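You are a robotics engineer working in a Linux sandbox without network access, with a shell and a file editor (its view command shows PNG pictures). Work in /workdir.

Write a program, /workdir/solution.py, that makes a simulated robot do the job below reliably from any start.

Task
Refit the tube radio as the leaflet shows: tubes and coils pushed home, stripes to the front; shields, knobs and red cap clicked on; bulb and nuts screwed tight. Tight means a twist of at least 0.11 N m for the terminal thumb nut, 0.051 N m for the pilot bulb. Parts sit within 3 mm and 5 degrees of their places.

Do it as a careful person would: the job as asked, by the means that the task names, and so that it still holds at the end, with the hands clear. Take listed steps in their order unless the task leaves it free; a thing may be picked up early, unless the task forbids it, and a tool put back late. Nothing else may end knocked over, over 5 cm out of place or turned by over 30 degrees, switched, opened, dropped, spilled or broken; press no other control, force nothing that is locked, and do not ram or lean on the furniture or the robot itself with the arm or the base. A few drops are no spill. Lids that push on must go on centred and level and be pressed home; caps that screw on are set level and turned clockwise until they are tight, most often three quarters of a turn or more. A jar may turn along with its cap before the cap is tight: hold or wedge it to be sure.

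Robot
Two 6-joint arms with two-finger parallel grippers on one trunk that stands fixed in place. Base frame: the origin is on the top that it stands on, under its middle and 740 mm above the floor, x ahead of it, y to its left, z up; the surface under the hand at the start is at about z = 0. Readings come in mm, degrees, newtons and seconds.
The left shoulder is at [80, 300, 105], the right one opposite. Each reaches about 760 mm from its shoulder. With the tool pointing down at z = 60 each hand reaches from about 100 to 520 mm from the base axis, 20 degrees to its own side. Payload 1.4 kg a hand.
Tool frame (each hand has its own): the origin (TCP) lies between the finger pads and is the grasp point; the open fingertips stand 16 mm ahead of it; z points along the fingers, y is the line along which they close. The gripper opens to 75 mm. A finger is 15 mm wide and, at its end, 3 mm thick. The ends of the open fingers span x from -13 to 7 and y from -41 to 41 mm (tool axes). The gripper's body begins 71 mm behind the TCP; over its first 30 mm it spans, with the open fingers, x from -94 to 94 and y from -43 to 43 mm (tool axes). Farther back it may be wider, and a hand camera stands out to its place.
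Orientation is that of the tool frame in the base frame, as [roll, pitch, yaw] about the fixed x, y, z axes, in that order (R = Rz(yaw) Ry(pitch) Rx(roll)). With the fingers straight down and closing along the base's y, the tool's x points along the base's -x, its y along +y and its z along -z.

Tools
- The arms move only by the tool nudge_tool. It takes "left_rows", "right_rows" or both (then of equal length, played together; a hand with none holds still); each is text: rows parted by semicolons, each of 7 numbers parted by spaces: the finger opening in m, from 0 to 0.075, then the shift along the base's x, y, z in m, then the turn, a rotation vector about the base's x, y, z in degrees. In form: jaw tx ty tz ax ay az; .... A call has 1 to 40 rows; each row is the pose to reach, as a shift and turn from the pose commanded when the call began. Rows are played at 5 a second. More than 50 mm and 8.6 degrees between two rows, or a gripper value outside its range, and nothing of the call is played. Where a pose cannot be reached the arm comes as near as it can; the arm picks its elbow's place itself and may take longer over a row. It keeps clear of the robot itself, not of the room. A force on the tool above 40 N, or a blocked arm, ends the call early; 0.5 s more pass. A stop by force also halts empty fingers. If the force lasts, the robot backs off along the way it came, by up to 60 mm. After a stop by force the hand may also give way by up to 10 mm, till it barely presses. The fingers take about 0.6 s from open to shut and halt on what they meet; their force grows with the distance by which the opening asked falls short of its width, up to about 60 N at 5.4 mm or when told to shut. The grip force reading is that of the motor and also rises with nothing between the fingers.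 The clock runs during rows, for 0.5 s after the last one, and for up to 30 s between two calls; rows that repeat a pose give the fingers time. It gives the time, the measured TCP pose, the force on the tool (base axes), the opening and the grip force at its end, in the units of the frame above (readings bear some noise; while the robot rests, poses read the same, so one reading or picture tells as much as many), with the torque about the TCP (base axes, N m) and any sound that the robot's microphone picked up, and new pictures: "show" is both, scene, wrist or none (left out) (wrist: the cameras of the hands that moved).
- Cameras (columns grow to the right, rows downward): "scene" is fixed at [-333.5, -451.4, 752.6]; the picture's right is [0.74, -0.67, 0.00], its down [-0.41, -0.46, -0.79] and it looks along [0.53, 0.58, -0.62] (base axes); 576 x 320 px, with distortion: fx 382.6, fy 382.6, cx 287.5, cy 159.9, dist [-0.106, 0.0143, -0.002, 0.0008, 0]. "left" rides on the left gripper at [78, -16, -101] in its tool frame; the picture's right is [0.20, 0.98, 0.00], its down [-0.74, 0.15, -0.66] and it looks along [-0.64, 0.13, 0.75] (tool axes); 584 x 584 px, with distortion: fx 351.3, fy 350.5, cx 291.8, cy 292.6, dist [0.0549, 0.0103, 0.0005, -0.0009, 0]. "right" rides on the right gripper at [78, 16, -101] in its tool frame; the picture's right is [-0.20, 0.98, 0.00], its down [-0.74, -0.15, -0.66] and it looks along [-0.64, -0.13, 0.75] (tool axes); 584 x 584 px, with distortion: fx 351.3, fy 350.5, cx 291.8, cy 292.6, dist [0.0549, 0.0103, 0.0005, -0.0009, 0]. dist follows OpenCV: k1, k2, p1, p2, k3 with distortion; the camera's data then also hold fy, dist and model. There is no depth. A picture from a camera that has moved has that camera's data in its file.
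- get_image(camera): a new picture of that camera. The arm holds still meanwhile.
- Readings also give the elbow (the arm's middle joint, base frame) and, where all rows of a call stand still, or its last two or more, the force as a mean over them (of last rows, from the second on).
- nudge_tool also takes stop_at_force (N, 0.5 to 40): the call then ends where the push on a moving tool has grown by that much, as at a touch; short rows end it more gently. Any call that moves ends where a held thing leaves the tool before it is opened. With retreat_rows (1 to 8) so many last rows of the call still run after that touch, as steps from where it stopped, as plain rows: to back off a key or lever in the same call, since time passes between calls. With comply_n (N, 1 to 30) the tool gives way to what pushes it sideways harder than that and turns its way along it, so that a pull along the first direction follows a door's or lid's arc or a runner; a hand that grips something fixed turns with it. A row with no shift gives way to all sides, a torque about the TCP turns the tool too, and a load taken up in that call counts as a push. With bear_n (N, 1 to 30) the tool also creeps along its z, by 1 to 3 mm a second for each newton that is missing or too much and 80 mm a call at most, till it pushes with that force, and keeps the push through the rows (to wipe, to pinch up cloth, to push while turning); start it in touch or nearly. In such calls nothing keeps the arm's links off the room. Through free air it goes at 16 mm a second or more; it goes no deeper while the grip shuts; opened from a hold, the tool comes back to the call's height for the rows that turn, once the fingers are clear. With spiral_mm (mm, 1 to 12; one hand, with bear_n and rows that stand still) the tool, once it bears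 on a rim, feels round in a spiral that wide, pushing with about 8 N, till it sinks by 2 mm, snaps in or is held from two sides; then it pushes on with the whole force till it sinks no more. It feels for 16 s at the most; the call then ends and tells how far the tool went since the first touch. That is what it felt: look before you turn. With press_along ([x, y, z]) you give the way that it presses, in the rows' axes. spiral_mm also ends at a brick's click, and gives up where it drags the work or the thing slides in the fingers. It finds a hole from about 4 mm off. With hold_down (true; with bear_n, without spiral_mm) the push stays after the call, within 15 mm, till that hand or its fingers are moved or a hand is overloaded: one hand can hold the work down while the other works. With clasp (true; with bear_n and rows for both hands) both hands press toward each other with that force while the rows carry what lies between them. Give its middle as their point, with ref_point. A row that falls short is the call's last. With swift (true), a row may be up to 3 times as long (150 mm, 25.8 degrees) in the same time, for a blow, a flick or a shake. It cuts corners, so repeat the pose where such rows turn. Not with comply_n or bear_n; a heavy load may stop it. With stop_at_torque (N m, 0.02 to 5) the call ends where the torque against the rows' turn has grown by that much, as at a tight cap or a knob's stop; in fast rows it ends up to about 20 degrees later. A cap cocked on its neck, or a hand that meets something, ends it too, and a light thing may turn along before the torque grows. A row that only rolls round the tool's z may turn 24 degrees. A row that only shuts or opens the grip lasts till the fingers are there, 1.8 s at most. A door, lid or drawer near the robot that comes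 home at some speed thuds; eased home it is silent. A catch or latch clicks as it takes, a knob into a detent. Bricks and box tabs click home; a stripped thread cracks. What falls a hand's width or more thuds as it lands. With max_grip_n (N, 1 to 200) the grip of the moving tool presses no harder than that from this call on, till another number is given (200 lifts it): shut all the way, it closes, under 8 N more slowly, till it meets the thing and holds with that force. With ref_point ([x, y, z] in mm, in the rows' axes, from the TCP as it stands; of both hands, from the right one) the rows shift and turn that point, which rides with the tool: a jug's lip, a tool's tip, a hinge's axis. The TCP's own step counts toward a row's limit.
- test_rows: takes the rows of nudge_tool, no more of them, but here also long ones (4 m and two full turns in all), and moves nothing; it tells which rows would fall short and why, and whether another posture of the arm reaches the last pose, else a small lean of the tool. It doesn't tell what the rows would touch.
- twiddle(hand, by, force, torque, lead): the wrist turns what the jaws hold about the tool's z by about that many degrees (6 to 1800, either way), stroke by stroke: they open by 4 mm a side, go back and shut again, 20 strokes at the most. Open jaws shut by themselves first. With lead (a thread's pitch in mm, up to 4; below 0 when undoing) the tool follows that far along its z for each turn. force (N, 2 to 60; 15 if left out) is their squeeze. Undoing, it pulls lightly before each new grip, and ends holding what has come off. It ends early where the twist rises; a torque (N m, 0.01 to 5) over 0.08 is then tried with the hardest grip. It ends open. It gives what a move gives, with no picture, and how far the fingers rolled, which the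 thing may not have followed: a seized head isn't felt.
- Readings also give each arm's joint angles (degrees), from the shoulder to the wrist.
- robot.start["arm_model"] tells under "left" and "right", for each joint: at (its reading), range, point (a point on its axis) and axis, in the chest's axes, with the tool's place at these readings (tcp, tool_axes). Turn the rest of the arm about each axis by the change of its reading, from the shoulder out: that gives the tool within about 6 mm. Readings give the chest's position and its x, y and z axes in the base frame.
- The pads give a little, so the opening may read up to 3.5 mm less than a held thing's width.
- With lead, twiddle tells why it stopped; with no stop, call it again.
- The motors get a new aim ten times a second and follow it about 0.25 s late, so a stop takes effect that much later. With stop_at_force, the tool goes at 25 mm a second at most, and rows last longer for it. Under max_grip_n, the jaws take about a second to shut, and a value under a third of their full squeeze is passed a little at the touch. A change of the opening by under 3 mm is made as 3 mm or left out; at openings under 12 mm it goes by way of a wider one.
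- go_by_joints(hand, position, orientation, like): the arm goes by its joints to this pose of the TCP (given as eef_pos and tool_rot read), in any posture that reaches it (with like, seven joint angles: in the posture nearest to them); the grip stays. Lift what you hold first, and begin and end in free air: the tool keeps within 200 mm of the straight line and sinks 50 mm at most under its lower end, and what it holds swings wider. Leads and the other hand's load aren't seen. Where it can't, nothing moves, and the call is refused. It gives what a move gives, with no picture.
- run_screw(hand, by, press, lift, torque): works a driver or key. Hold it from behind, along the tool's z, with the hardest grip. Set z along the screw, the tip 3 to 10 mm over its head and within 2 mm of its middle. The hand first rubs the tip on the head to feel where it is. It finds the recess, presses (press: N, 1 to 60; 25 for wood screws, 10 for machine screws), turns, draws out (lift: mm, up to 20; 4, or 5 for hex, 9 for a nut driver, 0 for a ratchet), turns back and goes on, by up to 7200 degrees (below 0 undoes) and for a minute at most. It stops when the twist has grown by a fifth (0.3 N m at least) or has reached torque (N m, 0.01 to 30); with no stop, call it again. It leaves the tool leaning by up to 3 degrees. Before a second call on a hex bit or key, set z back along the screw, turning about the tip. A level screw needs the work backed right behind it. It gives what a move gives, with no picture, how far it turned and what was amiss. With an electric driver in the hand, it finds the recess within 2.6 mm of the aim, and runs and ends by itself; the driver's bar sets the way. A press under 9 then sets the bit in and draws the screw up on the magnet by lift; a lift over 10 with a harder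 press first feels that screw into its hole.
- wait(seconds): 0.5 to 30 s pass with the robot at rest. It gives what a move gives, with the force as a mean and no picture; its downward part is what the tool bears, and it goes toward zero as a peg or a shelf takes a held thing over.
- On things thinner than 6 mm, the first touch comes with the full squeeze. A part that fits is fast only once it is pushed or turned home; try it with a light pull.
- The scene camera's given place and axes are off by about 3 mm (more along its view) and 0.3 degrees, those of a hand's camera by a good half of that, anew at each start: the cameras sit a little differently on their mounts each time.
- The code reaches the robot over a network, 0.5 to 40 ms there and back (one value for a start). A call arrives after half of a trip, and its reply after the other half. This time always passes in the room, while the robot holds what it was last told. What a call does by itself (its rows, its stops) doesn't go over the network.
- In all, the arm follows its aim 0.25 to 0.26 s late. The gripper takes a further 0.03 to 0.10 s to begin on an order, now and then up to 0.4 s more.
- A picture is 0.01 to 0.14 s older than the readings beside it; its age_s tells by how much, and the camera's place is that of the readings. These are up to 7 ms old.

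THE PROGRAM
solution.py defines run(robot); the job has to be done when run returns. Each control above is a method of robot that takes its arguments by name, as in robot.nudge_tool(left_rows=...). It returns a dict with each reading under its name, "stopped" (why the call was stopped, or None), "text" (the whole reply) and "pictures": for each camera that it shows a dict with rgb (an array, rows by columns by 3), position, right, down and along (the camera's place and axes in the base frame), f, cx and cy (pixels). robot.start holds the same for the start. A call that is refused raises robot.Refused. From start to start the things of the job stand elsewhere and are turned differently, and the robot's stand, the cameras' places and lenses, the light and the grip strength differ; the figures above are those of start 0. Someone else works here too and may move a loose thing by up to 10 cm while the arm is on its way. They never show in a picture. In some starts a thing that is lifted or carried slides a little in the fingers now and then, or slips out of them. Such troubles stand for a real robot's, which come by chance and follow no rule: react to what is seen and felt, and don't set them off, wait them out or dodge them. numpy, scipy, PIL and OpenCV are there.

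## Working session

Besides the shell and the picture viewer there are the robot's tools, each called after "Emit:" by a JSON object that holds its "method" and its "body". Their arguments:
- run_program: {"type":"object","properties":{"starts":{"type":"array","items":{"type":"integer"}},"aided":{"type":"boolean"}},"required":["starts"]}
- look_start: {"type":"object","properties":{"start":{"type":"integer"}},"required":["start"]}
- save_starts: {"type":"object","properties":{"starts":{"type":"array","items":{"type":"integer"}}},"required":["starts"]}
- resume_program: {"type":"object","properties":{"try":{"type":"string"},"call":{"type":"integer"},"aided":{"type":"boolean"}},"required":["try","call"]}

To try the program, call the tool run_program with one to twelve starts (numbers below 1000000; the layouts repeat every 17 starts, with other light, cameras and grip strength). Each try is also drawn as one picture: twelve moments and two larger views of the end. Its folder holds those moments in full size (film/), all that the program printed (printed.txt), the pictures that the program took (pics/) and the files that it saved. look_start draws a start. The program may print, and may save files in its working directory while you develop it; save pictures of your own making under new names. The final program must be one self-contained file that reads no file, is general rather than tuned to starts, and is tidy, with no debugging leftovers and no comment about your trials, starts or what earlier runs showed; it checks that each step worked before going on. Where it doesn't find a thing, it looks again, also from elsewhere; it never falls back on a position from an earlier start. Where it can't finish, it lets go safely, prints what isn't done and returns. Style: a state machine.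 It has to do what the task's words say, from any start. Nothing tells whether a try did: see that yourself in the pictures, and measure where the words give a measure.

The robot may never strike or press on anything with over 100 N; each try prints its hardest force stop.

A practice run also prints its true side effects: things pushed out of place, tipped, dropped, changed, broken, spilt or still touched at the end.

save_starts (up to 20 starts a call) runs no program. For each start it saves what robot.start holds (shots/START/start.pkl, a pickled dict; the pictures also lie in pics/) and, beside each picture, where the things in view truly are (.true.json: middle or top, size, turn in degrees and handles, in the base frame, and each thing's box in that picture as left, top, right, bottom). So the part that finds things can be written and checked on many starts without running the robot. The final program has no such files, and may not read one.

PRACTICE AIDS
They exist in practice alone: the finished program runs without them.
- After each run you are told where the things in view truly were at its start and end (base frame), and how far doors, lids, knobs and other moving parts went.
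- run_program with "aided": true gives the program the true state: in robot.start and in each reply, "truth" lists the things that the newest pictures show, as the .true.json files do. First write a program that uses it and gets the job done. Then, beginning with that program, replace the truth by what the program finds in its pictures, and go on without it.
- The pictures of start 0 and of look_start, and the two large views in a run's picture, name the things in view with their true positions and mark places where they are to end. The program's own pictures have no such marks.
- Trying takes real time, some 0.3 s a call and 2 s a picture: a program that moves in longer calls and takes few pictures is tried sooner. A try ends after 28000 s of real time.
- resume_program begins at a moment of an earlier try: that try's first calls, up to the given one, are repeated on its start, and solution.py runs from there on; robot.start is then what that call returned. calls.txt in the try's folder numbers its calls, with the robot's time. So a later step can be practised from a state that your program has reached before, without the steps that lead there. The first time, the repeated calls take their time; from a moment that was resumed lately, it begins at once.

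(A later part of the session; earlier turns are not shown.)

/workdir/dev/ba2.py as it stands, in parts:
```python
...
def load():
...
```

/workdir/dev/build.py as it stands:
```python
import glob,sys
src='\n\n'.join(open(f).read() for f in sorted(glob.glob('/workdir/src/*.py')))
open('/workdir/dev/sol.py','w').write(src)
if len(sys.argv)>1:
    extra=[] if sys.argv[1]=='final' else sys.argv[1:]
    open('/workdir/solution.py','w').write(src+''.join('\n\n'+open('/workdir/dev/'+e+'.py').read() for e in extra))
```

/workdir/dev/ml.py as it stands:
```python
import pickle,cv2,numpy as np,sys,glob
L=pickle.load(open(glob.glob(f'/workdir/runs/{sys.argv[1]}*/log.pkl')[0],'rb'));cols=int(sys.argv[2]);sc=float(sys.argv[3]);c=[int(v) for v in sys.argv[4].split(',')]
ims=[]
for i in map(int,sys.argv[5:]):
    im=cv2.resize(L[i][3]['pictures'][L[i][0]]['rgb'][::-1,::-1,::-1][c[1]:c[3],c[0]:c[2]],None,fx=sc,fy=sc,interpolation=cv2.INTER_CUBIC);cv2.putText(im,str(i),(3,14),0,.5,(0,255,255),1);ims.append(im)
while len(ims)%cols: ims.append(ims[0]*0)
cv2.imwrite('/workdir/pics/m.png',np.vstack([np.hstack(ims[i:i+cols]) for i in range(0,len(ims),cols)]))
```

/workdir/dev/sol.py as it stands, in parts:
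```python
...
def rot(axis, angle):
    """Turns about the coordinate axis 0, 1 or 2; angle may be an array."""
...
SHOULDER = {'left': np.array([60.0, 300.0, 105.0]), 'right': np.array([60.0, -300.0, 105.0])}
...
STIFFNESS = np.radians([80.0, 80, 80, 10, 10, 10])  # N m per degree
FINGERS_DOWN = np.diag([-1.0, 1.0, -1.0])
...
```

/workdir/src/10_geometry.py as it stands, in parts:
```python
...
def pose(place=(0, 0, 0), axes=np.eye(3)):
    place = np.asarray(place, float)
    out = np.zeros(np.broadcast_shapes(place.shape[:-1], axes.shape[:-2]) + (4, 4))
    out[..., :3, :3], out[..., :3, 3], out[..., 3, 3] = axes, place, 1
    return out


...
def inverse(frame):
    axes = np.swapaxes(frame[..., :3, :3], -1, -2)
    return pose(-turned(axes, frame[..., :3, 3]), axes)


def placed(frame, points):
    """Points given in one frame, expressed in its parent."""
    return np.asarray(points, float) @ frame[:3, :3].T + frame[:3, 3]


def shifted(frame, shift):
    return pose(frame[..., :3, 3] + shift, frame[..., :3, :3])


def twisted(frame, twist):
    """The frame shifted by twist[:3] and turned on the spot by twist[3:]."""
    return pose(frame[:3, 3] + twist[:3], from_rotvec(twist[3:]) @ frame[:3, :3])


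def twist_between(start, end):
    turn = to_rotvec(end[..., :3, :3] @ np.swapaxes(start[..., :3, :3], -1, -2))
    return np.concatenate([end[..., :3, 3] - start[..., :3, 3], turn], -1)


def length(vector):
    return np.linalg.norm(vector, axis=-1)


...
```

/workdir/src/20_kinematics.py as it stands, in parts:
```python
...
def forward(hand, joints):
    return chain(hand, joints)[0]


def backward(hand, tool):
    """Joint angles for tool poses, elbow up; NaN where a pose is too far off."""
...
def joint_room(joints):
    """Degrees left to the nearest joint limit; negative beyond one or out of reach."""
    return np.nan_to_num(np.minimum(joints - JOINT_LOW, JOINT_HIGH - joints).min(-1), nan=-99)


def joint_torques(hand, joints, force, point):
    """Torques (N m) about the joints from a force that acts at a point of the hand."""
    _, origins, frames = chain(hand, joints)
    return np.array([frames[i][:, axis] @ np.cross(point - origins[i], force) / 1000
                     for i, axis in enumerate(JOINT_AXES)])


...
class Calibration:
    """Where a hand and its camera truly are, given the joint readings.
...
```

Emit:
{"method": "run_program", "body": {"starts": [2,26,46], "aided": true}}

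```text
start 2: the program ran to its end; ended at 296 s after 207 calls; force stops 0; side effects: none; picture: runs/007_start2/film.png
truly, at the start (base frame, mm): terminal thumb nut middle [477.0, 236.0, 7.0], turned 56.0 degrees; terminal thumb nut middle [389.0, 397.0, 7.0], turned 157.0 degrees; pilot bulb middle [238.0, -128.0, 8.0], turned 66.0 degrees; small knob middle [486.0, -13.0, 10.0], turned -76.0 degrees; large knob middle [165.0, 292.0, 10.0], turned 95.0 degrees; small knob middle [450.0, -372.0, 10.0], turned -17.0 degrees; red coil middle [415.0, -150.0, 41.0], turned -90.0 degrees; yellow coil middle [492.0, -253.0, 17.0], turned -90.0 degrees; blue coil middle [415.0, -90.0, 41.0], turned -90.0 degrees; slim tube middle [228.0, 517.0, 50.0], turned -79.0 degrees; tube shield middle [303.0, -204.0, 20.0], turned -55.0 degrees; tube shield middle [331.0, -97.0, 20.0], turned 133.0 degrees; power tube middle [290.0, 565.0, 62.0], turned -79.0 degrees; power tube middle [317.0, 428.0, 62.0], turned -79.0 degrees; rectifier tube middle [304.0, 496.0, 63.0], turned -79.0 degrees; coil holder middle [415.0, -175.0, 10.0], turned -90.0 degrees
truly, at the end (base frame, mm): terminal thumb nut middle [477.0, 236.0, 7.0], turned 56.0 degrees; terminal thumb nut middle [389.0, 397.0, 7.0], turned 157.0 degrees; red bulb cap middle [211.0, -249.0, 14.0], turned -78.0 degrees; small knob middle [486.0, -13.0, 10.0], turned -76.0 degrees; large knob middle [165.0, 292.0, 10.0], turned 95.0 degrees; small knob middle [450.0, -372.0, 10.0], turned -17.0 degrees; yellow coil middle [492.0, -253.0, 17.0], turned -90.0 degrees; slim tube middle [228.0, 517.0, 50.0], turned -79.0 degrees; slim tube middle [242.0, 449.0, 50.0], turned -79.0 degrees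; tube shield middle [303.0, -204.0, 20.0], turned -55.0 degrees; tube shield middle [331.0, -97.0, 20.0], turned 133.0 degrees; power tube middle [290.0, 565.0, 62.0], turned -79.0 degrees; power tube middle [317.0, 428.0, 62.0], turned -79.0 degrees; rectifier tube middle [304.0, 496.0, 63.0], turned -79.0 degrees; radio chassis middle [325.0, 160.0, 53.0], turned -90.0 degrees; tube holder middle [269.0, 490.0, 10.0], turned -79.0 degrees

start 26: the program ran to its end; ended at 298 s after 207 calls; force stops 0; side effects: none; picture: runs/007_start26/film.png
truly, at the start (base frame, mm): terminal thumb nut middle [478.0, 251.0, 7.0], turned -2.0 degrees; terminal thumb nut middle [97.0, 452.0, 7.0], turned 172.0 degrees; red bulb cap middle [112.0, -82.0, 14.0], turned -133.0 degrees; large knob middle [267.0, -135.0, 10.0], turned 57.0 degrees; small knob middle [228.0, -52.0, 10.0], turned 35.0 degrees; blue coil middle [404.0, 5.0, 41.0], turned -89.0 degrees; slim tube middle [241.0, 634.0, 50.0], turned -81.0 degrees; slim tube middle [252.0, 565.0, 50.0], turned -81.0 degrees; tube shield middle [143.0, 35.0, 20.0], turned -28.0 degrees; tube shield middle [379.0, -269.0, 20.0], turned 30.0 degrees; power tube middle [305.0, 679.0, 62.0], turned -81.0 degrees; power tube middle [327.0, 541.0, 62.0], turned -81.0 degrees; rectifier tube middle [316.0, 610.0, 63.0], turned -81.0 degrees; radio chassis middle [325.0, 260.0, 53.0], turned -90.0 degrees; leaflet middle [610.0, 336.0, 133.0], turned -88.0 degrees; speaker middle [630.0, -300.0, 80.0], turned -102.0 degrees
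truly, at the end (base frame, mm): terminal thumb nut middle [478.0, 251.0, 7.0], turned -2.0 degrees; terminal thumb nut middle [97.0, 452.0, 7.0], turned 172.0 degrees; red bulb cap middle [112.0, -82.0, 14.0], turned -133.0 degrees; large knob middle [267.0, -135.0, 10.0], turned 57.0 degrees; small knob middle [228.0, -52.0, 10.0], turned 35.0 degrees; red coil middle [404.0, -55.0, 41.0], turned -89.0 degrees; yellow coil middle [405.0, -115.0, 41.0], turned -89.0 degrees; blue coil middle [404.0, 5.0, 41.0], turned -89.0 degrees; slim tube middle [241.0, 634.0, 50.0], turned -81.0 degrees; slim tube middle [252.0, 565.0, 50.0], turned -81.0 degrees; tube shield middle [143.0, 35.0, 20.0], turned -28.0 degrees; tube shield middle [379.0, -269.0, 20.0], turned 30.0 degrees; power tube middle [305.0, 679.0, 62.0], turned -81.0 degrees; power tube middle [327.0, 541.0, 62.0], turned -81.0 degrees; rectifier tube middle [316.0, 610.0, 63.0], turned -81.0 degrees; radio chassis middle [325.0, 260.0, 53.0], turned -90.0 degrees

start 46: the program ran to its end; ended at 296 s after 207 calls; force stops 0; side effects: none; picture: runs/007_start46/film.png
truly, at the start (base frame, mm): terminal thumb nut middle [488.0, 247.0, 7.0], turned -123.0 degrees; pilot bulb middle [365.0, -319.0, 8.0], turned -27.0 degrees; red bulb cap middle [254.0, -21.0, 14.0], turned 51.0 degrees; small knob middle [127.0, 12.0, 10.0], turned -129.0 degrees; large knob middle [168.0, -105.0, 10.0], turned 84.0 degrees; red coil middle [411.0, -132.0, 41.0], turned -88.0 degrees; yellow coil middle [412.0, -192.0, 41.0], turned -88.0 degrees; blue coil middle [409.0, -72.0, 41.0], turned -88.0 degrees; slim tube middle [189.0, 587.0, 50.0], turned -61.0 degrees; tube shield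 middle [504.0, -165.0, 20.0], turned 2.0 degrees; tube shield middle [532.0, -56.0, 20.0], turned -43.0 degrees; power tube middle [232.0, 652.0, 62.0], turned -61.0 degrees; radio chassis middle [325.0, 210.0, 53.0], turned -90.0 degrees; coil holder middle [411.0, -157.0, 10.0], turned -88.0 degrees; leaflet middle [619.0, 230.0, 133.0], turned -90.0 degrees; speaker middle [630.0, -350.0, 80.0], turned -102.0 degrees
truly, at the end (base frame, mm): terminal thumb nut middle [488.0, 247.0, 7.0], turned -123.0 degrees; pilot bulb middle [365.0, -319.0, 8.0], turned -27.0 degrees; small knob middle [127.0, 12.0, 10.0], turned -129.0 degrees; small knob middle [324.0, -171.0, 10.0], turned 23.0 degrees; yellow coil middle [412.0, -192.0, 41.0], turned -88.0 degrees; slim tube middle [189.0, 587.0, 50.0], turned -61.0 degrees; slim tube middle [223.0, 526.0, 50.0], turned -61.0 degrees; tube shield middle [504.0, -165.0, 20.0], turned 2.0 degrees; tube shield middle [532.0, -56.0, 20.0], turned -43.0 degrees; power tube middle [232.0, 652.0, 62.0], turned -61.0 degrees; power tube middle [301.0, 530.0, 62.0], turned -61.0 degrees; rectifier tube middle [267.0, 591.0, 63.0], turned -61.0 degrees; radio chassis middle [325.0, 210.0, 53.0], turned -90.0 degrees; coil holder middle [411.0, -157.0, 10.0], turned -88.0 degrees; tube holder middle [236.0, 574.0, 10.0], turned -61.0 degrees; leaflet middle [619.0, 230.0, 133.0], turned -90.0 degrees
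```

```bash
cd /workdir/runs; cat 007*/log.txt | cut -c1-700 | grep -v "^{" ; tail -1 007_start2/log.txt | cut -c1-900
```

```text
left lead 1 [ 0.24  0.01 -0.14  0.2   0.16 -0.08] [-3.6, 0.1, -5.8]
left lead -1 [-0.13 -0.19  0.05 -0.08 -0.15 -0.29] [2.6, 1.2, 1.7]
left lead 1 [-0.04  0.3  -0.15  0.13  0.33  0.19] [0.7, 0.2, 1.6]
left lead -1 [-0.08 -0.32  0.25 -0.46 -0.12  0.03] [-0.2, 0.2, -1.0]
dither1 [ 0.92 -0.31 -0.65] [0.42 0.33 0.35]
dither2 [ 0.66 -0.32 -0.03] [0.25 0.2  0.57]
dither2b [ 0.5  -0.61 -0.17] [0.25 0.45 0.55]
lead [[3.6, 3.3, 1.1, 3.3], [1.8, 3.1, 1.1, 2.7], [2.9, 1.7, 3.9, 2.8], [2.3, 2.3, 1.3, 2.1], [1.9, 2.4, 3.2, 2.8], [1.6, 3.2, 3.4, 2.8]]
plain [[0.7, 0.7, 0.4, 0.4, 0.8], [0.8, 0.6, 0.4, 0.4, 0.4], [0.9, 1.0, 1.0, 0.6, 0.6], [1.2, 1.3, 1.3, 1.1, 1.0], [0.3, 0.3, 1.4, 0.3, 0.6], [1.9, 2.2, 2.2, 0.8, 0.8]]
right lead 1 [ 0.12  0.24 -0.23  0.16  0.12  0.14] [-4.5, -0.9, -4.0]
right lead -1 [-0.23 -0.04 -0.42  0.14 -0.21 -0.19] [-3.9, -0.8, -3.5]
right lead 1 [ 0.16  0.24 -0.18  0.21  0.12 -0.2 ] [1.0, 0.1, 1.5]
right lead -1 [-0.32  0.16 -0.72  0.22  0.05  0.16] [-3.1, -0.8, -4.0]
dither1 [ 0.68 -0.26  0.89] [0.25 0.21 0.62]
dither2 [ 0.89 -0.09  0.51] [0.38 0.43 0.3 ]
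dither2b [ 1.09 -0.33  0.53] [0.3  0.21 0.5 ]
lead [[1.3, 1.6, 0.7, 1.2], [1.3, 1.2, 1.7, 2.0], [1.3, 1.6, 0.2, 1.3], [3.2, 2.3, 0.8, 0.5], [1.4, 1.6, 1.6, 1.6], [1.0, 1.7, 0.6, 0.9]]
plain [[0.6, 0.6, 1.3, 0.7, 0.7], [1.3, 0.7, 0.6, 0.5, 0.6], [0.8, 0.6, 0.9, 0.9, 0.8], [1.0, 0.4, 0.4, 1.3, 1.2], [0.4, 0.3, 0.7, 0.8, 0.4], [0.8, 0.8, 0.4, 0.4, 0.4]]
left lead 1 [ 0.26  0.17 -0.4   0.5  -0.02 -0.  ] [-3.2, -1.2, -2.2]
left lead -1 [-0.2  -0.09 -0.5   0.06 -0.05 -0.03] [-0.7, 0.2, -0.7]
left lead 1 [ 0.39  0.13  0.11  0.32 -0.04 -0.03] [0.0, -0.1, -0.3]
left lead -1 [ 0.14  0.06 -0.17  0.09 -0.38 -0.35] [4.1, 0.6, 3.7]
dither1 [-0.38  0.49 -0.52] [0.54 0.18 0.55]
dither2 [-0.34  1.05 -0.83] [0.24 0.4  0.31]
dither2b [-0.34  0.76 -0.77] [0.48 0.24 0.48]
lead [[1.9, 0.5, 1.0, 0.4], [2.3, 0.8, 0.6, 0.6], [1.5, 2.0, 1.2, 0.5], [1.1, 1.9, 2.1, 2.5], [0.3, 0.7, 0.7, 0.7], [1.8, 0.9, 1.7, 1.4]]
plain [[0.3, 0.3, 1.0, 0.9, 0.5], [0.5, 1.3, 1.7, 0.7, 0.5], [0.9, 1.7, 1.4, 1.1, 1.2], [1.4, 1.6, 0.6, 0.6, 0.6], [0.9, 0.9, 1.7, 1.7, 0.3], [0.7, 1.2, 1.2, 1.3, 2.0]]
right lead 1 [ 0.54  0.39 -0.22  0.29 -0.05 -0.08] [2.2, 0.0, 2.5]
right lead -1 [ 0.03 -0.25 -0.34  0.06  0.04 -0.06] [-2.9, 0.8, -4.6]
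right lead 1 [ 0.22  0.01  0.34 -0.09 -0.07 -0.16] [-3.5, -0.7, -3.5]
right lead -1 [-0.18 -0.08 -0.21 -0.04  0.05 -0.05] [2.0, -0.5, 0.6]
dither1 [ 0.21 -0.36 -0.06] [0.4  0.41 0.46]
dither2 [ 0.19 -0.44  0.08] [0.41 0.19 0.51]
dither2b [ 0.08 -0.68 -0.3 ] [0.45 0.41 0.48]
lead [[3.1, 1.1, 2.6, 1.9], [1.9, 1.4, 2.2, 1.9], [0.8, 1.0, 0.7, 1.3], [1.8, 0.9, 2.3, 1.7], [1.5, 1.2, 1.6, 1.5], [0.7, 0.7, 1.2, 1.7]]
plain [[0.5, 0.5, 0.4, 0.4, 0.4], [1.0, 0.6, 0.8, 0.9, 0.8], [0.7, 0.5, 0.5, 1.2, 1.2], [0.7, 1.3, 1.2, 0.7, 0.9], [1.1, 0.1, 0.2, 0.9, 1.0], [0.6, 0.9, 0.9, 0.8, 0.3]]
left lead 1 [ 0.13  0.12  0.   -0.05  0.14  0.21] [-1.7, -0.6, -2.6]
left lead -1 [-0.08 -0.47  0.27 -0.43 -0.1  -0.15] [-2.1, -0.3, -3.3]
left lead 1 [-0.02  0.13  0.28 -0.03  0.18  0.36] [2.3, 0.8, 2.0]
left lead -1 [ 0.14 -0.49  0.24 -0.37 -0.33 -0.44] [-2.7, 1.7, -4.9]
dither1 [-0.08 -0.08 -0.2 ] [0.23 0.57 0.32]
dither2 [-0.37 -0.29  0.14] [0.23 0.42 0.26]
dither2b [-0.59 -0.24 -0.25] [0.4  0.22 0.2 ]
lead [[2.0, 1.7, 1.1, 1.0], [2.5, 1.0, 1.7, 2.3], [2.1, 2.6, 1.6, 0.8], [1.6, 1.7, 1.2, 1.7], [1.1, 1.7, 2.2, 1.9], [1.3, 1.3, 1.0, 1.5]]
plain [[2.5, 1.3, 1.3, 0.6, 0.6], [0.9, 0.9, 1.2, 1.3, 0.5], [1.1, 1.1, 0.9, 0.9, 1.3], [0.5, 0.3, 0.3, 0.3, 0.5], [0.2, 0.3, 0.7, 0.9, 0.4], [1.4, 1.1, 1.0, 0.7, 0.7]]
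right lead 1 [ 0.3   0.42 -0.2   0.25  0.09  0.06] [0.9, -0.4, 0.8]
right lead -1 [ 0.06 -0.44  0.12 -0.4  -0.3  -0.36] [0.4, 0.1, -0.5]
right lead 1 [ 0.11  0.    0.2  -0.23  0.18  0.33] [-0.4, 0.1, -1.5]
right lead -1 [-0.3  -0.17 -0.02 -0.24 -0.13 -0.22] [2.3, -1.0, 2.5]
dither1 [ 0.85 -0.78 -0.16] [0.26 0.4  0.69]
dither2 [ 0.75 -0.81 -0.14] [0.26 0.39 0.42]
dither2b [ 0.66 -0.68 -0.12] [0.36 0.3  0.27]
lead [[2.3, 1.0, 1.0, 0.7], [1.9, 1.3, 0.9, 1.0], [0.6, 2.0, 1.5, 1.2], [3.4, 1.5, 1.8, 1.2], [1.4, 1.4, 1.0, 1.0], [2.4, 1.1, 0.9, 0.7]]
plain [[1.6, 1.2, 0.3, 0.3, 0.9], [1.0, 0.7, 0.8, 0.6, 0.6], [1.4, 1.3, 0.8, 0.8, 1.3], [1.4, 0.8, 0.8, 0.9, 0.8], [0.7, 0.8, 0.8, 0.6, 0.8], [0.7, 0.9, 0.3, 0.6, 0.6]]
{'stopped': None, 'text': 'right hand would fall short: row 1, 2, 3 (row 1: joint 4 at its end (1 is at the shoulder); short by 16.0 mm and 0.0 degrees; no clear posture reaches the last pose from here; it does with the tool turned by [14.0, 21.0, 16.0] degrees about the base axes)', 'right hand would fall short': 'row 1, 2, 3 (row 1: joint 4 at its end (1 is at the shoulder); short by 16.0 mm and 0.0 degrees; no clear posture reaches the last pose from here; it does with the tool turned by [14.0, 21.0, 16.0] degrees about the base axes)', 'truth': [{'name': 'terminal thumb nut', 'centre': [477.0, 236.0, 7.0], 'size': [22.0, 22.0, 14.0], 'yaw': 56.0, 'tilt': 0, 'foot_top_z': [0.0, 14.0]}, {'name': 'terminal thumb nut', 'centre': [389.0, 397.0, 7.0], 'size': [22.0, 22.0, 14.0], 'yaw': 157.0, 'tilt': 0, 'foot_top_z': [0.0, 14.0]}, {'name': 'pilot bulb', 'centre': [238.0, -128.0, 8.0], 'siz
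```

```bash
cd /workdir/src; cat > 30_things.py <<'EOF'
# ------------------------------------------------------------------------------------ things
# A part's frame has z along its axis, the origin in the foot of its body and the stripe at -x.
# The chassis' frame has its origin in the middle of the top plate and its front at -x.

@dataclass(frozen=True)
class Kind:
    name: str
    outline: tuple       # (radius, height, colour up to the next corner), from the foot up
    grips: tuple         # heights at which the TCP may hold it, the best first
    seat: float          # height of its foot over the plate when it is home
    entry: float         # ... when it first meets its socket
    clear: float         # ... when it passes over all that it encloses
    marks: tuple = ()    # circles on its top: (radius, height, colour inside, colour outside)
    stripe: tuple = ()   # (colour, width, from height, to height)
    pins: float = 0.0
    twist: float = 0.0   # N m that count as tight

    @property
    def height(self):
        return self.outline[-1][1]

    @property
    def radius(self):
        return max(corner[0] for corner in self.outline)

    def radius_at(self, height):
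        radii, heights, _ = zip(*self.outline)
        return np.interp(height, heights, radii)


def coil(colour):
    outline = ((16, 0, colour), (16, 14, 'wound'), (16.4, 15, 'wound'), (16.4, 50.9, colour),
               (18, 51, colour), (18, 56, colour))
    return Kind(colour + ' coil', outline, (48,), 0, 14, 14, ((13, 56, 'any', colour),),
                ('white', 4, 1, 11), 14)


def knob(name, colour, skirt, top, inlay):
    outline = ((skirt, 0, colour), (skirt, 3, colour), (skirt - 1, 4, colour), (top, 19, colour))
    return Kind(name, outline, (19,), 3, 16, 16, ((inlay, 19.5, 'brass', colour),))


def tube(name, colour, stripe, base, glass, grips):
    outline = ((base[0], 0, colour), (*base, 'glass'), *((r, z, 'glass') for r, z in glass))
    return Kind(name, outline, grips, 0, 14, 14, (), (stripe, 4, 1, base[1] - 4), 14)


NUT = Kind('thumb nut', ((7, 0, 'brass'), (7, 3.9, 'brass'), (11, 4, 'brass'), (11, 13, 'brass'),
                         (10, 14, 'brass')), (19,), 5, 19, 19, ((3, 14, 'dark', 'brass'),),
           twist=0.11)
BULB = Kind('pilot bulb', ((2.5, 0, 'brass'), (4.3, 1.5, 'brass'), (4.3, 9.9, 'brass'),
                           (6, 10, 'brass'), (6, 12, 'milky'), (7.5, 14, 'milky'),
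                           (7.5, 25, 'milky'), (6, 28, 'milky'), (3.5, 30, 'milky')),
            (30, 26, 22), 2, 12, 12, twist=0.051)
CAP = Kind('red cap', ((13.5, 0, 'metal'), (13.5, 12, 'red'), (13, 12.1, 'red'), (13, 30, 'red'),
                       (10, 36, 'red'), (5, 39, 'red')), (28, 22), 0, 12, 33)
SMALL_KNOB = knob('small knob', 'brown', 12.5, 10, 6)
LARGE_KNOB = knob('large knob', 'dark', 18.5, 16, 9.5)
RED_COIL, YELLOW_COIL, BLUE_COIL = COILS = coil('red'), coil('yellow'), coil('blue')
SLIM_TUBE = tube('slim tube', 'dark', 'white', (14, 24),
                 ((13, 25), (13.5, 60), (11, 68), (5, 74)), (54,))
POWER_TUBE = tube('power tube', 'brown', 'white', (16, 26),
                  ((15, 27), (20, 58), (18, 68), (13, 80), (12.5, 88), (8, 97)), (62,))
RECTIFIER = tube('rectifier tube', 'white', 'red', (16, 26),
                 ((15, 27), (22, 62), (23, 74), (20, 87), (13, 96), (4, 100)), (76,))
SHIELD = Kind('tube shield', ((20, 0, 'metal'), (20, 76, 'metal'), (16.5, 82, 'metal')),
              (62, 52), 0, 7, 75, ((6, 82, 'any', 'metal'),))

PLATE_HEIGHT = 50.0
# The leaflet's steps 2 to 9, with each part's place on the plate.
STEPS = ((NUT, (-70, 152)), (NUT, (-70, 102)), (BULB, (-70, -148)), (CAP, (-70, -148)),
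         (LARGE_KNOB, (-70, -24)), (SMALL_KNOB, (-70, 42)), (SMALL_KNOB, (-70, -88)),
         (BLUE_COIL, (-4, -140)), (YELLOW_COIL, (-4, 0)), (RED_COIL, (-4, 140)),
         (SLIM_TUBE, (-4, -70)), (SLIM_TUBE, (-4, 70)), (SHIELD, (-4, 70)), (SHIELD, (-4, -70)),
         (RECTIFIER, (64, -25)), (POWER_TUBE, (64, 55)), (POWER_TUBE, (64, 130)))
EOF
cat > 60_arm.py <<'EOF'
# -------------------------------------------------------------------------------------- arms

class Trouble(Exception):
    """A step did not work out."""


class Arm:
    """Moves one hand in true coordinates and keeps track of the pose that was commanded."""
    BACKLASH = 0.11

    def __init__(self, robot, hand):
        self.robot, self.hand = robot, hand
        self.swing = 0.0
        self.note(robot.start)
        self.aim, self.jaw = self.read_pose, self.width
        camera = camera_pose(robot.start['pictures'][hand])
        self.model = Calibration(hand, inverse(self.read_pose) @ camera)
        self.trim = np.zeros(3)

    def note(self, reply):
        def reading(name):
            return np.array(reply[f'{self.hand}_{name}'])
        self.reply = reply
        axes = Rotation.from_euler('xyz', reading('tool_rot'), degrees=True).as_matrix()
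        self.read_pose = pose(reading('eef_pos'), axes)
        self.force, self.torque = reading('ft_force'), reading('ft_torque')
        self.width = float(reading('width'))
        self.joints = backward(self.hand, self.read_pose)
        self.joints[0] += np.clip(self.swing - self.joints[0], -self.BACKLASH, self.BACKLASH)
        self.swing = self.joints[0]

    @property
    def tool(self):
        return self.model.tool(self.joints)

    def send(self, aims, **options):
        """Play commanded poses; False if the robot stopped on the way."""
        for first in range(0, len(aims), 40):
            batch = np.array(aims[first:first + 40])
            rows = twist_between(self.aim, batch) / [1000, 1000, 1000, 1, 1, 1]
            text = ';'.join(' '.join(f'{v:.5f}' for v in (self.jaw / 1000, *row)) for row in rows)
            self.note(self.robot.nudge_tool(**{self.hand + '_rows': text}, **options))
            self.aim = self.read_pose if self.reply['stopped'] else batch[-1]
            if self.reply['stopped']:
                return False
        return True

    def aim_for(self, tool, force=(0, 0, 0), point=None):
        """The command under which the soft arm stands at this pose and exerts this force."""
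        joints = self.model.joints(shifted(tool, self.trim))
        if not np.isfinite(joints).all():
            raise Trouble('the pose is out of reach')
        point = tool[:3, 3] if point is None else point
        return forward(self.hand, joints + joint_torques(self.hand, joints, force, point) / STIFFNESS)

    def glide(self, tool, speed=60, force=(0, 0, 0), point=None, **options):
        """A straight move, at most speed mm a second."""
        twist = twist_between(self.aim, self.aim_for(tool, force, point))
        count = int(max(length(twist[:3]) * 5 / speed, length(twist[3:]) / 4)) + 2
        shares = np.sin(np.linspace(0, np.pi / 2, count + 1)[1:]) ** 2
        return self.send([twisted(self.aim, twist * share) for share in shares], **options)

    def settle(self, tool, point=(0, 0, 0), within=0.6, tries=5):
        """Work against the joints' friction till a point that rides on the hand is in place."""
        for attempt in range(tries + 1):
            miss = placed(tool, point) - placed(self.tool, point)
            if length(miss * [1, 1, 0.5]) < within or attempt == tries:
                return length(miss)
            self.trim = np.clip(self.trim + 0.6 * miss, -8, 8)
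            self.glide(tool)

    def set_jaw(self, opening, **options):
        self.jaw = float(np.clip(opening, 0, 75))
        self.send([self.aim] * 2, **options)
EOF
cat > 40_vision.py <<'EOF'
def camera_pose(data):
    axes = np.array([data['right'], data['down'], data['along']], float).T
    return pose(data['position'], Rotation.from_matrix(axes).as_matrix())
EOF
cd ../dev; cat > mech.py <<'EOF'
import pickle
np.set_printoptions(precision=1, suppress=True, linewidth=170)
F = open('log.txt', 'w'); LOG = []
def pr(*a): print(*a, file=F, flush=True)
STD = ('left_', 'right_', 'chest', 'clock', 'text', 'truth', 'pictures')
def rep(A, tag, ref=None):
    T = A.tool
    pr(tag, A.reply['clock'], T[:3, 3] if ref is None else twist_between(ref, T), 'F', A.force, A.torque.tolist(), 'w', A.width, A.reply[A.hand+'_grip_force'], {k: v for k, v in A.reply.items() if not k.startswith(STD) and v} or '')
def pic(A): LOG.append((A.hand, None, A.reply, A.robot.get_image(camera=A.hand))); pr('pic', len(LOG)-1); pickle.dump(LOG, open('log.pkl', 'wb'))
def tl(p, yaw, tilt): return pose(p, rot(2, yaw) @ rot(1, -tilt) @ FINGERS_DOWN)
def go(A, T):
    a = A.model.joints(T); a0 = backward(A.hand, A.aim); n = 2
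    if joint_room(a) < -2: pr('LIMIT', a)
    while True:
        P = forward(A.hand, a0+(a-a0)*(np.sin(np.linspace(0, np.pi/2, n+1))**2)[:, None]); d = twist_between(P[:-1], P[1:])
        if length(d[:, :3]).max() < 48 and length(d[:, 3:]).max() < 8.4: break
        n += 1
    A.trim = np.zeros(3); A.send(list(P[1:]))
def arms(robot, s=1):
    out = []
    for h in SHOULDER:
        A = Arm(robot, h); A.model.given_mount, A.model.values, A.model.covariance = pickle.load(open('/workdir/dev/CAL.pkl', 'rb'))[s, h]; out.append(A)
    return out
def pick(A, T, jaw, up, lift=None):
    A.jaw = jaw; go(A, shifted(T, [0, 0, up])); pic(A); A.glide(T); A.settle(T); pic(A); G = A.tool; A.set_jaw(0); rep(A, 'grip', T); pic(A); A.glide(shifted(T, [0, 0, lift or up])); pic(A)
    return G
def press(A, T, above, forces):
    S = shifted(T, [0, 0, above]); A.glide(S, 40); A.settle(S); rep(A, 'over', T); pic(A)
    for f in forces:
        z = A.tool[2, 3]-T[2, 3]; A.glide(shifted(T, [0, 0, z]), 20, (0, 0, -f)); rep(A, f'press {f}', T)
    A.glide(A.tool); rep(A, 'relax', T); pic(A)
def leave(A, jaw, up):
    A.set_jaw(jaw); pic(A); A.glide(shifted(A.tool, [0, 0, up])); A.aim = A.read_pose; pic(A)
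EOF
cat > ex6.py <<'EOF'
def run(robot):
    L, R = arms(robot); C = np.array([275, 110, 50.])
    L.glide(shifted(L.tool, [-40, 0, 40])); go(L, tl([83, 487, 120], 83, 0))
    pick(L, tl([83, 487, 19], 83, 0), 40, 35, 100)
    T = tl(C+[-70, 152, 5+19], -15, 0); go(L, shifted(T, [0, 0, 50])); press(L, T, 18, [4]*6)
    for i in range(2):
        L.note(robot.twiddle(hand='left', by=1080, force=20, torque=0.15, lead=1)); L.aim = L.read_pose; rep(L, 'twiddle', T); pic(L)
    leave(L, 40, 60); go(L, tl([200, 330, 200], 0, 25))
    pr('KNOB'); go(R, tl([282, -182, 120], 30, 0)); pick(R, tl([282, -182, 19], 30, 0), 45, 35, 110)
    T = tl(C+[-70, -88, 3+19], 60, 0); go(R, shifted(T, [0, 0, 55])); press(R, T, 18, [4]*5+[8, 12, 16, 20, 25, 30]); leave(R, 45, 70)
    pr('COIL'); pick(R, tl([360, -117, 68], -1, 10), 55, 50, 75)
    T = tl(C+[-4, -140, 48], 0, 10); go(R, shifted(T, [0, 0, 50])); press(R, T, 18, [4]*5+[8, 12, 16, 20, 25, 30]); leave(R, 55, 60)
    go(R, tl([250, -250, 160], 0, 20))
    pr('SLIM'); pick(L, tl([270, 405, 74], -27, 30), 50, 60, 120)
    T = tl(C+[-4, 70, 54], -20, 30); go(L, shifted(T, [0, 0, 90])); press(L, T, 18, [4]*5+[8, 12, 16, 20, 25, 30]); leave(L, 50, 90)
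    pr('POWER'); pick(L, tl([336, 362, 82], -27, 30), 62, 80, 140)
    T = tl(C+[64, 130, 62], -20, 30); go(L, shifted(T, [0, 0, 110])); press(L, T, 18, [4]*5+[8, 12, 16, 20, 25, 30]); leave(L, 62, 90)
EOF
python3 build.py mech ex6
```

```text
(no output)
```

Emit:
{"method": "run_program", "body": {"starts": [1], "aided": true}}

```text
start 1: the program ran to its end; ended at 281 s after 175 calls; force stops 0; side effects: none; picture: runs/008_start1/film.png
truly, at the start (base frame, mm): terminal thumb nut middle [542.0, 453.0, 7.0], turned 67.0 degrees; terminal thumb nut middle [83.0, 487.0, 7.0], turned -76.0 degrees; pilot bulb middle [235.0, -122.0, 8.0], turned 73.0 degrees; red bulb cap middle [344.0, -388.0, 14.0], turned 7.0 degrees; red coil middle [359.0, -177.0, 41.0], turned -91.0 degrees; yellow coil middle [480.0, -286.0, 17.0], turned -89.0 degrees; blue coil middle [360.0, -117.0, 41.0], turned -91.0 degrees; slim tube middle [279.0, 474.0, 50.0], turned -97.0 degrees; slim tube middle [270.0, 405.0, 50.0], turned -97.0 degrees; tube shield middle [99.0, -10.0, 20.0], turned 110.0 degrees; tube shield middle [104.0, 129.0, 20.0], turned -37.0 degrees; power tube middle [352.0, 501.0, 62.0], turned -97.0 degrees; power tube middle [336.0, 362.0, 62.0], turned -97.0 degrees; rectifier tube middle [344.0, 431.0, 63.0], turned -97.0 degrees; tube holder middle [309.0, 435.0, 10.0], turned -97.0 degrees; coil holder middle [359.0, -202.0, 10.0], turned -91.0 degrees
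truly, at the end (base frame, mm): terminal thumb nut middle [542.0, 453.0, 7.0], turned 67.0 degrees; terminal thumb nut middle [207.0, 262.0, 69.0], turned 78.0 degrees; red bulb cap middle [344.0, -388.0, 14.0], turned 7.0 degrees; large knob middle [422.0, 15.0, 10.0], turned -144.0 degrees; small knob middle [194.0, 0.0, 62.0], turned 130.0 degrees; red coil middle [363.0, -173.0, 41.0], turned -90.0 degrees; yellow coil middle [480.0, -286.0, 17.0], turned -89.0 degrees; slim tube middle [278.0, 475.0, 50.0], turned -97.0 degrees; slim tube middle [268.0, 181.0, 94.0], turned -90.0 degrees; tube shield middle [99.0, -10.0, 20.0], turned 110.0 degrees; tube shield middle [104.0, 129.0, 20.0], turned -37.0 degrees; power tube middle [352.0, 501.0, 62.0], turned -97.0 degrees; power tube middle [326.0, 243.0, 106.0], turned -89.0 degrees; rectifier tube middle [343.0, 431.0, 63.0], turned -96.0 degrees; coil holder middle [360.0, -201.0, 10.0], turned -91.0 degrees; radio chassis middle [275.0, 110.0, 53.0], turned -90.0 degrees
```

```bash
cd /workdir/runs; cat 008*/log.txt | tr '\n' '~' | sed 's/~pic / P/g; s/  */ /g' | tr '~' '\n' | cut -c1-400
```

```text
pic 0 P1
grip 10.4 [-0.2 -0.4 -0.5 -0. -0.1 -0.3] F [ 0.1 1.6 -0.5] [0.03, -0.02, 0.02] w 19.2 56.9 {"left joints allow a turn about the tool's z of": [120.0, -130.0]} P2 P3
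over 22.6 [-0.3 -0.5 17.7 -0. -0.1 0.1] F [ 0.3 0.2 -0.8] [-0.01, -0.04, 0.04] w 19.2 57.1 {"left joints allow a turn about the tool's z of": [130.0, -130.0]} P4
press 4 23.8 [-0.5 -0.1 13.6 0.1 0.2 0.1] F [-0.3 0.8 0.3] [-0.03, 0.01, -0.01] w 19.2 57.5 {"left joints allow a turn about the tool's z of": [130.0, -130.0]}
press 4 25.0 [-1.4 -0. 11.5 0.2 0.3 0.1] F [0.2 0.3 1.2] [0.0, 0.03, -0.01] w 19.2 56.7 {"left joints allow a turn about the tool's z of": [130.0, -130.0]}
press 4 26.0 [-1. -0.4 8.8 0.1 0.1 0.1] F [3.5 0. 1.5] [0.03, 0.09, -0.04] w 19.2 56.6 {"left joints allow a turn about the tool's z of": [130.0, -130.0]}
press 4 26.9 [-0.9 -0. 7.3 0.2 0.2 0. ] F [0.1 0.2 0.7] [0.02, 0.01, -0.02] w 19.2 56.6 {"left joints allow a turn about the tool's z of": [130.0, -130.0]}
press 4 27.9 [-0.9 -0. 6.2 0.2 0.1 0. ] F [0.9 0.1 1.3] [0.0, 0.07, 0.0] w 19.2 57.0 {"left joints allow a turn about the tool's z of": [130.0, -130.0]}
press 4 28.8 [-0.9 -0. 6.1 0.2 0.1 0.1] F [-0.1 -0.3 3.5] [0.04, -0.04, 0.01] w 19.2 56.5 {"left joints allow a turn about the tool's z of": [130.0, -130.0]}
relax 29.8 [-1.1 0. 6.5 0.2 0.2 0. ] F [-0.1 0.6 -0.1] [0.08, 0.05, 0.04] w 19.2 57.2 {"left joints allow a turn about the tool's z of": [130.0, -130.0]} P5
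twiddle 111.1 [ 1.8 -1.8 19.6 2.1 1.6 -136.3] F [0.9 0.1 0.1] [0.02, -0.02, 0.02] w 0.3 0.0 {'stopped': 'the grip shut on nothing', 'fingers rolled': 111.0, 'strokes': 3} P6
twiddle 113.2 [ 1.8 -1.8 19.6 2.1 1.6 -136.3] F [ 0.9 0.7 -0.8] [0.0, 0.0, 0.0] w 0.3 0.0 {'stopped': 'the jaws are shut, and hold nothing'} P7 P8 P9
KNOB P10 P11
grip 132.5 [ 1.3 -1.2 12.9 -0.6 -3.6 -0.6] F [-4.2 -2.7 14.9] [0.18, -0.94, -0.14] w 24.0 57.1 {"right joints allow a turn about the tool's z of": [120.0, -130.0]} P12 P13
over 144.1 [-1.2 -0.6 26.4 0.8 -0.4 0. ] F [-1.8 -1.2 6.4] [-0.03, -0.03, -0.02] w 24.0 56.8 {"right joints allow a turn about the tool's z of": [110.0, -130.0]} P14
press 4 145.1 [-0.8 -0.2 26.3 0.4 0.3 0. ] F [-2.3 -4.1 4.5] [-0.05, 0.01, -0.05] w 24.0 57.3 {"right joints allow a turn about the tool's z of": [110.0, -130.0]}
press 4 146.1 [-0.8 -0.1 26.3 0.4 0.3 -0. ] F [-0.7 -1.5 6.5] [-0.07, -0.02, 0.03] w 24.0 57.3 {"right joints allow a turn about the tool's z of": [110.0, -130.0]}
press 4 147.0 [-0.8 -0.2 26.4 0.4 0.3 -0. ] F [-0.4 -2.4 5.3] [-0.04, -0.02, -0.03] w 24.0 56.8 {"right joints allow a turn about the tool's z of": [110.0, -130.0]}
press 4 147.9 [-0.8 -0.2 26.4 0.4 0.3 -0. ] F [-0.9 -1.5 6.3] [-0.09, 0.02, 0.02] w 24.0 56.7 {"right joints allow a turn about the tool's z of": [110.0, -130.0]}
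press 4 148.9 [-0.8 -0.2 26.4 0.4 0.3 -0. ] F [-1.7 -2.5 6.1] [-0.04, -0.01, -0.02] w 24.0 56.8 {"right joints allow a turn about the tool's z of": [110.0, -130.0]}
press 8 150.2 [-0.9 -0. 25.8 0.3 0.3 -0. ] F [-1. -0.8 10. ] [-0.08, -0.04, 0.01] w 24.0 56.7 {"right joints allow a turn about the tool's z of": [110.0, -130.0]}
press 12 151.5 [-0.8 -0.1 25.5 0.4 0.2 -0. ] F [ 0. -0.2 15. ] [-0.07, -0.08, 0.03] w 24.0 57.1 {"right joints allow a turn about the tool's z of": [110.0, -130.0]}
press 16 152.9 [-1.4 0.2 24.9 0.4 0.5 -0. ] F [-2.4 -3.5 18.2] [-0.11, -0.12, -0.05] w 24.0 57.5 {"right joints allow a turn about the tool's z of": [110.0, -130.0]}
press 20 154.2 [-1.3 0.1 24.5 0.5 0.4 -0.1] F [ 0.7 0.2 24.7] [-0.19, -0.08, 0.01] w 24.0 57.0 {"right joints allow a turn about the tool's z of": [110.0, -130.0]}
press 25 155.5 [-1.6 -0.7 23. 0.1 0.6 -0.1] F [-0.9 -1.6 26.9] [-0.17, -0.15, 0.0] w 24.0 56.9 {"right joints allow a turn about the tool's z of": [110.0, -130.0]}
press 30 157.1 [-1.9 -1.2 18.8 -0.7 1. -0.1] F [-0.2 -3. 29.1] [-0.14, -0.14, -0.06] w 24.0 56.7 {"right joints allow a turn about the tool's z of": [110.0, -130.0]}
relax 159.0 [-1.8 -0.1 26.2 0.4 0.6 -0. ] F [2.5 4.7 8.2] [-0.09, -0.03, -0.05] w 24.0 56.9 {"right joints allow a turn about the tool's z of": [110.0, -130.0]} P15 P16 P17
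COIL P18 P19
grip 169.1 [-0.3 -0.5 0. 0.1 0.2 0.3] F [ 1.4 0.4 -0.2] [-0.05, 0.02, 0.0] w 34.2 57.0 {"right joints allow a turn about the tool's z of": [80.0, -160.0]} P20 P21
over 174.2 [-0.3 -0.2 17.2 -0.2 0.8 0.3] F [0.6 1.8 0.4] [0.01, 0.04, -0.03] w 34.2 57.3 {"right joints allow a turn about the tool's z of": [60.0, -180.0]} P22
press 4 175.5 [-1.6 -1.8 13.5 -0.5 1. 0.1] F [-0.8 -0.9 1.9] [0.03, 0.04, 0.01] w 34.2 57.2 {"right joints allow a turn about the tool's z of": [60.0, -180.0]}
press 4 176.5 [-1.9 -2.1 13.4 -0.2 0.7 0. ] F [0.7 0.5 5.2] [-0.08, 0.02, 0.0] w 34.2 56.9 {"right joints allow a turn about the tool's z of": [60.0, -180.0]}
press 4 177.4 [-1.8 -2. 13.2 -0.2 0.7 -0. ] F [ 0.1 -0.3 4.5] [-0.01, 0.0, 0.02] w 34.2 57.5 {"right joints allow a turn about the tool's z of": [60.0, -180.0]}
press 4 178.3 [-1.9 -2.2 13.4 -0.2 0.7 -0. ] F [0.8 3.2 4.5] [-0.06, 0.01, 0.01] w 34.2 56.9 {"right joints allow a turn about the tool's z of": [60.0, -180.0]}
press 4 179.3 [-2. -2.1 13.4 -0.2 0.7 0.1] F [-2.4 -2.8 2. ] [0.02, -0.01, 0.05] w 34.2 56.8 {"right joints allow a turn about the tool's z of": [60.0, -180.0]}
press 8 180.6 [-2.3 -2.2 12.9 -0.1 0.7 0.1] F [ 0.1 -0.3 7.4] [-0.02, -0.03, 0.0] w 34.2 57.0 {"right joints allow a turn about the tool's z of": [60.0, -180.0]}
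press 12 182.0 [-2.3 -2.2 12.2 -0.1 0.7 0.2] F [-0.8 -1.4 9.7] [-0.04, -0.03, -0.04] w 34.2 57.5 {"right joints allow a turn about the tool's z of": [60.0, -180.0]}
press 16 183.3 [-2.5 -1.8 11.9 -0.3 1.2 0.2] F [-0.9 -0.7 14.1] [-0.01, -0.03, 0.04] w 34.2 56.6 {"right joints allow a turn about the tool's z of": [60.0, -180.0]}
press 20 184.6 [-3. -2.7 11.5 -0.1 0.9 0.2] F [ 0.7 2.1 20.7] [-0.24, -0.03, 0.01] w 34.2 57.5 {"right joints allow a turn about the tool's z of": [60.0, -180.0]}
press 25 186.0 [-3.9 -3.9 9.6 -0.5 1.3 0.2] F [-3.1 -0.8 21.5] [-0.16, -0.09, -0.02] w 34.2 57.1 {"right joints allow a turn about the tool's z of": [60.0, -180.0]}
press 30 187.5 [-4.4 -3.8 5.8 -0.8 1.8 0.1] F [ 0.1 -0.6 27.1] [-0.24, 0.22, 0.04] w 34.2 57.0 {"right joints allow a turn about the tool's z of": [60.0, -180.0]}
relax 189.4 [-2.7 -2.3 13.5 0.4 1.2 0.3] F [-1.2 0.5 4.1] [-0.06, 0.03, -0.01] w 34.2 56.8 {"right joints allow a turn about the tool's z of": [60.0, -180.0]} P23 P24 P25
SLIM P26 P27
grip 204.4 [ 0.4 0.5 0.3 0.2 -0. -0.2] F [-0.6 -0.7 0. ] [0.03, 0.0, 0.01] w 25.8 57.0 {"left joints allow a turn about the tool's z of": [50.0, -200.0]} P28 P29
over 214.0 [-0.2 0.1 17. 0.4 -0. -0.1] F [ 0.8 -0.4 2.6] [0.05, 0.05, -0.01] w 25.8 57.5 {"left joints allow a turn about the tool's z of": [140.0, -110.0]} P30
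press 4 215.8 [-3.8 0.6 13.1 0.6 1.1 -0.4] F [-1.1 2.8 0.9] [-0.05, 0.01, -0.08] w 25.8 57.2 {"left joints allow a turn about the tool's z of": [140.0, -110.0]}
press 4 216.7 [-4.2 0.8 13.2 0.5 0.9 -0.4] F [-0.2 -0.2 6.5] [0.09, 0.09, -0.02] w 25.8 56.8 {"left joints allow a turn about the tool's z of": [140.0, -110.0]}
press 4 217.7 [-4.2 0.8 13.2 0.5 0.9 -0.4] F [ 0.4 -0.3 6.3] [0.15, 0.14, 0.04] w 25.8 57.5 {"left joints allow a turn about the tool's z of": [140.0, -110.0]}
press 4 218.6 [-4.2 0.8 13.2 0.5 0.9 -0.4] F [-0.6 -0.4 4.8] [0.11, 0.11, 0.0] w 25.8 57.1 {"left joints allow a turn about the tool's z of": [140.0, -110.0]}
press 4 219.5 [-4.2 0.8 13.2 0.5 0.9 -0.4] F [-0.8 -1.1 6.3] [0.09, 0.08, -0.02] w 25.8 57.1 {"left joints allow a turn about the tool's z of": [140.0, -110.0]}
press 8 221.3 [-4.7 0.9 12.6 0.4 1. -0.2] F [ 0.2 -0.3 9.7] [0.16, 0.1, 0.0] w 25.8 57.1 {"left joints allow a turn about the tool's z of": [140.0, -110.0]}
press 12 223.0 [-5.9 0.8 11.6 0. 1.2 -0.4] F [-1. -0.8 12.8] [0.2, 0.11, 0.0] w 25.8 56.4 {"left joints allow a turn about the tool's z of": [140.0, -110.0]}
press 16 224.7 [-7.1 1.4 8.9 0.4 2. -0.4] F [-2.8 0.3 15.8] [0.18, 0.05, 0.0] w 25.8 56.6 {"left joints allow a turn about the tool's z of": [140.0, -110.0]}
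press 20 226.5 [-9.6 2.4 6.1 0.3 2.1 -0.4] F [-1.5 -0.5 22.8] [0.26, 0.1, 0.03] w 25.8 57.8 {"left joints allow a turn about the tool's z of": [150.0, -110.0]}
press 25 228.4 [-10.8 1.9 5.3 0.2 2.4 -0.2] F [-5.3 2.1 26. ] [0.31, 0.06, -0.01] w 25.8 57.2 {"left joints allow a turn about the tool's z of": [10.0, -110.0]}
press 30 230.1 [-11.9 1.5 4.7 0.3 2.3 -0.3] F [-1.8 -0.7 32.7] [0.37, 0.12, 0.08] w 25.8 57.5 {"left joints allow a turn about the tool's z of": [0.0, -110.0]}
relax 232.7 [-5.2 0.6 13.1 0.1 0.3 -0.2] F [-1.8 1.1 3. ] [0.07, 0.03, 0.05] w 25.8 57.0 {"left joints allow a turn about the tool's z of": [140.0, -110.0]} P31 P32 P33
POWER P34 P35
grip 247.0 [ 0.1 -1. -0.7 0.3 -2.2 -0.3] F [-1.3 -1.1 1.2] [0.03, -0.09, -0.01] w 39.9 57.3 {"left joints allow a turn about the tool's z of": [70.0, -170.0]} P36 P37
over 257.6 [-0.2 0.1 18.2 -0.1 0.3 0. ] F [-0.2 -1. -1.3] [0.04, 0.0, 0.03] w 39.9 57.1 {"left joints allow a turn about the tool's z of": [110.0, -130.0]} P38
press 4 259.4 [-7.8 2. 13.5 0.5 2.6 0.1] F [ 0.9 -0.5 2.2] [-0.03, 0.03, 0.01] w 39.9 56.5 {"left joints allow a turn about the tool's z of": [110.0, -130.0]}
press 4 260.5 [-8.1 2.2 13.2 0.5 2.4 0.1] F [0.5 0. 4.7] [0.08, 0.19, -0.03] w 39.9 56.8 {"left joints allow a turn about the tool's z of": [110.0, -130.0]}
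press 4 261.4 [-8. 2.2 13.1 0.5 2.4 0.1] F [-0.4 -0.3 5.6] [0.09, 0.22, 0.02] w 39.9 57.1 {"left joints allow a turn about the tool's z of": [110.0, -130.0]}
press 4 262.4 [-8. 2.2 13.1 0.5 2.4 0.1] F [ 0.2 -0.3 7.4] [0.11, 0.26, 0.02] w 39.9 57.1 {"left joints allow a turn about the tool's z of": [110.0, -130.0]}
press 4 263.3 [-8. 2.2 13.1 0.5 2.4 0.1] F [-0.4 0.5 6.3] [0.08, 0.2, -0.03] w 39.9 56.9 {"left joints allow a turn about the tool's z of": [110.0, -130.0]}
press 8 265.1 [-8.9 2.4 11.9 0.4 2.2 0.1] F [-1.6 -0.1 9. ] [0.08, 0.18, -0.02] w 39.9 56.6 {"left joints allow a turn about the tool's z of": [120.0, -130.0]}
press 12 266.8 [-9.3 2.6 11.6 0.5 2.5 0.1] F [ 0.7 0.9 14.3] [0.11, 0.22, 0.0] w 39.9 56.8 {"left joints allow a turn about the tool's z of": [120.0, -130.0]}
press 16 268.5 [-10.4 3.2 9.3 0.3 2.8 0.2] F [-1.6 0. 16. ] [0.08, 0.11, 0.01] w 39.9 56.4 {"left joints allow a turn about the tool's z of": [120.0, -130.0]}
press 20 270.2 [-12.5 3.8 6.5 0.4 3.3 0. ] F [ 0. -1. 19.5] [0.07, 0.17, 0.01] w 39.9 57.0 {"left joints allow a turn about the tool's z of": [120.0, -130.0]}
press 25 272.2 [-13.6 4.1 4.5 0.4 3.6 0.1] F [-1.7 -0.1 27.5] [0.25, 0.33, 0.05] w 39.9 56.7 {"left joints allow a turn about the tool's z of": [120.0, -130.0]}
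press 30 274.1 [-14.5 4.7 3.6 0.6 3.5 0.3] F [-1. -0.8 31.6] [0.16, 0.23, 0.03] w 39.9 56.7 {"left joints allow a turn about the tool's z of": [120.0, -140.0]}
relax 276.9 [-8.4 2.9 13.1 0.1 1.8 0.4] F [-4. 0.5 0.6] [0.02, 0.05, -0.03] w 39.9 56.8 {"left joints allow a turn about the tool's z of": [110.0, -130.0]} P39 P40 P41
```

```bash
cd /workdir/dev; python3 ml.py 008 5 1.1 140,250,470,584 1 2 5 6 9 11 13 14 15 17 19 22 23 25 27 30 31 35 38 39
```

```text
(no output)
```

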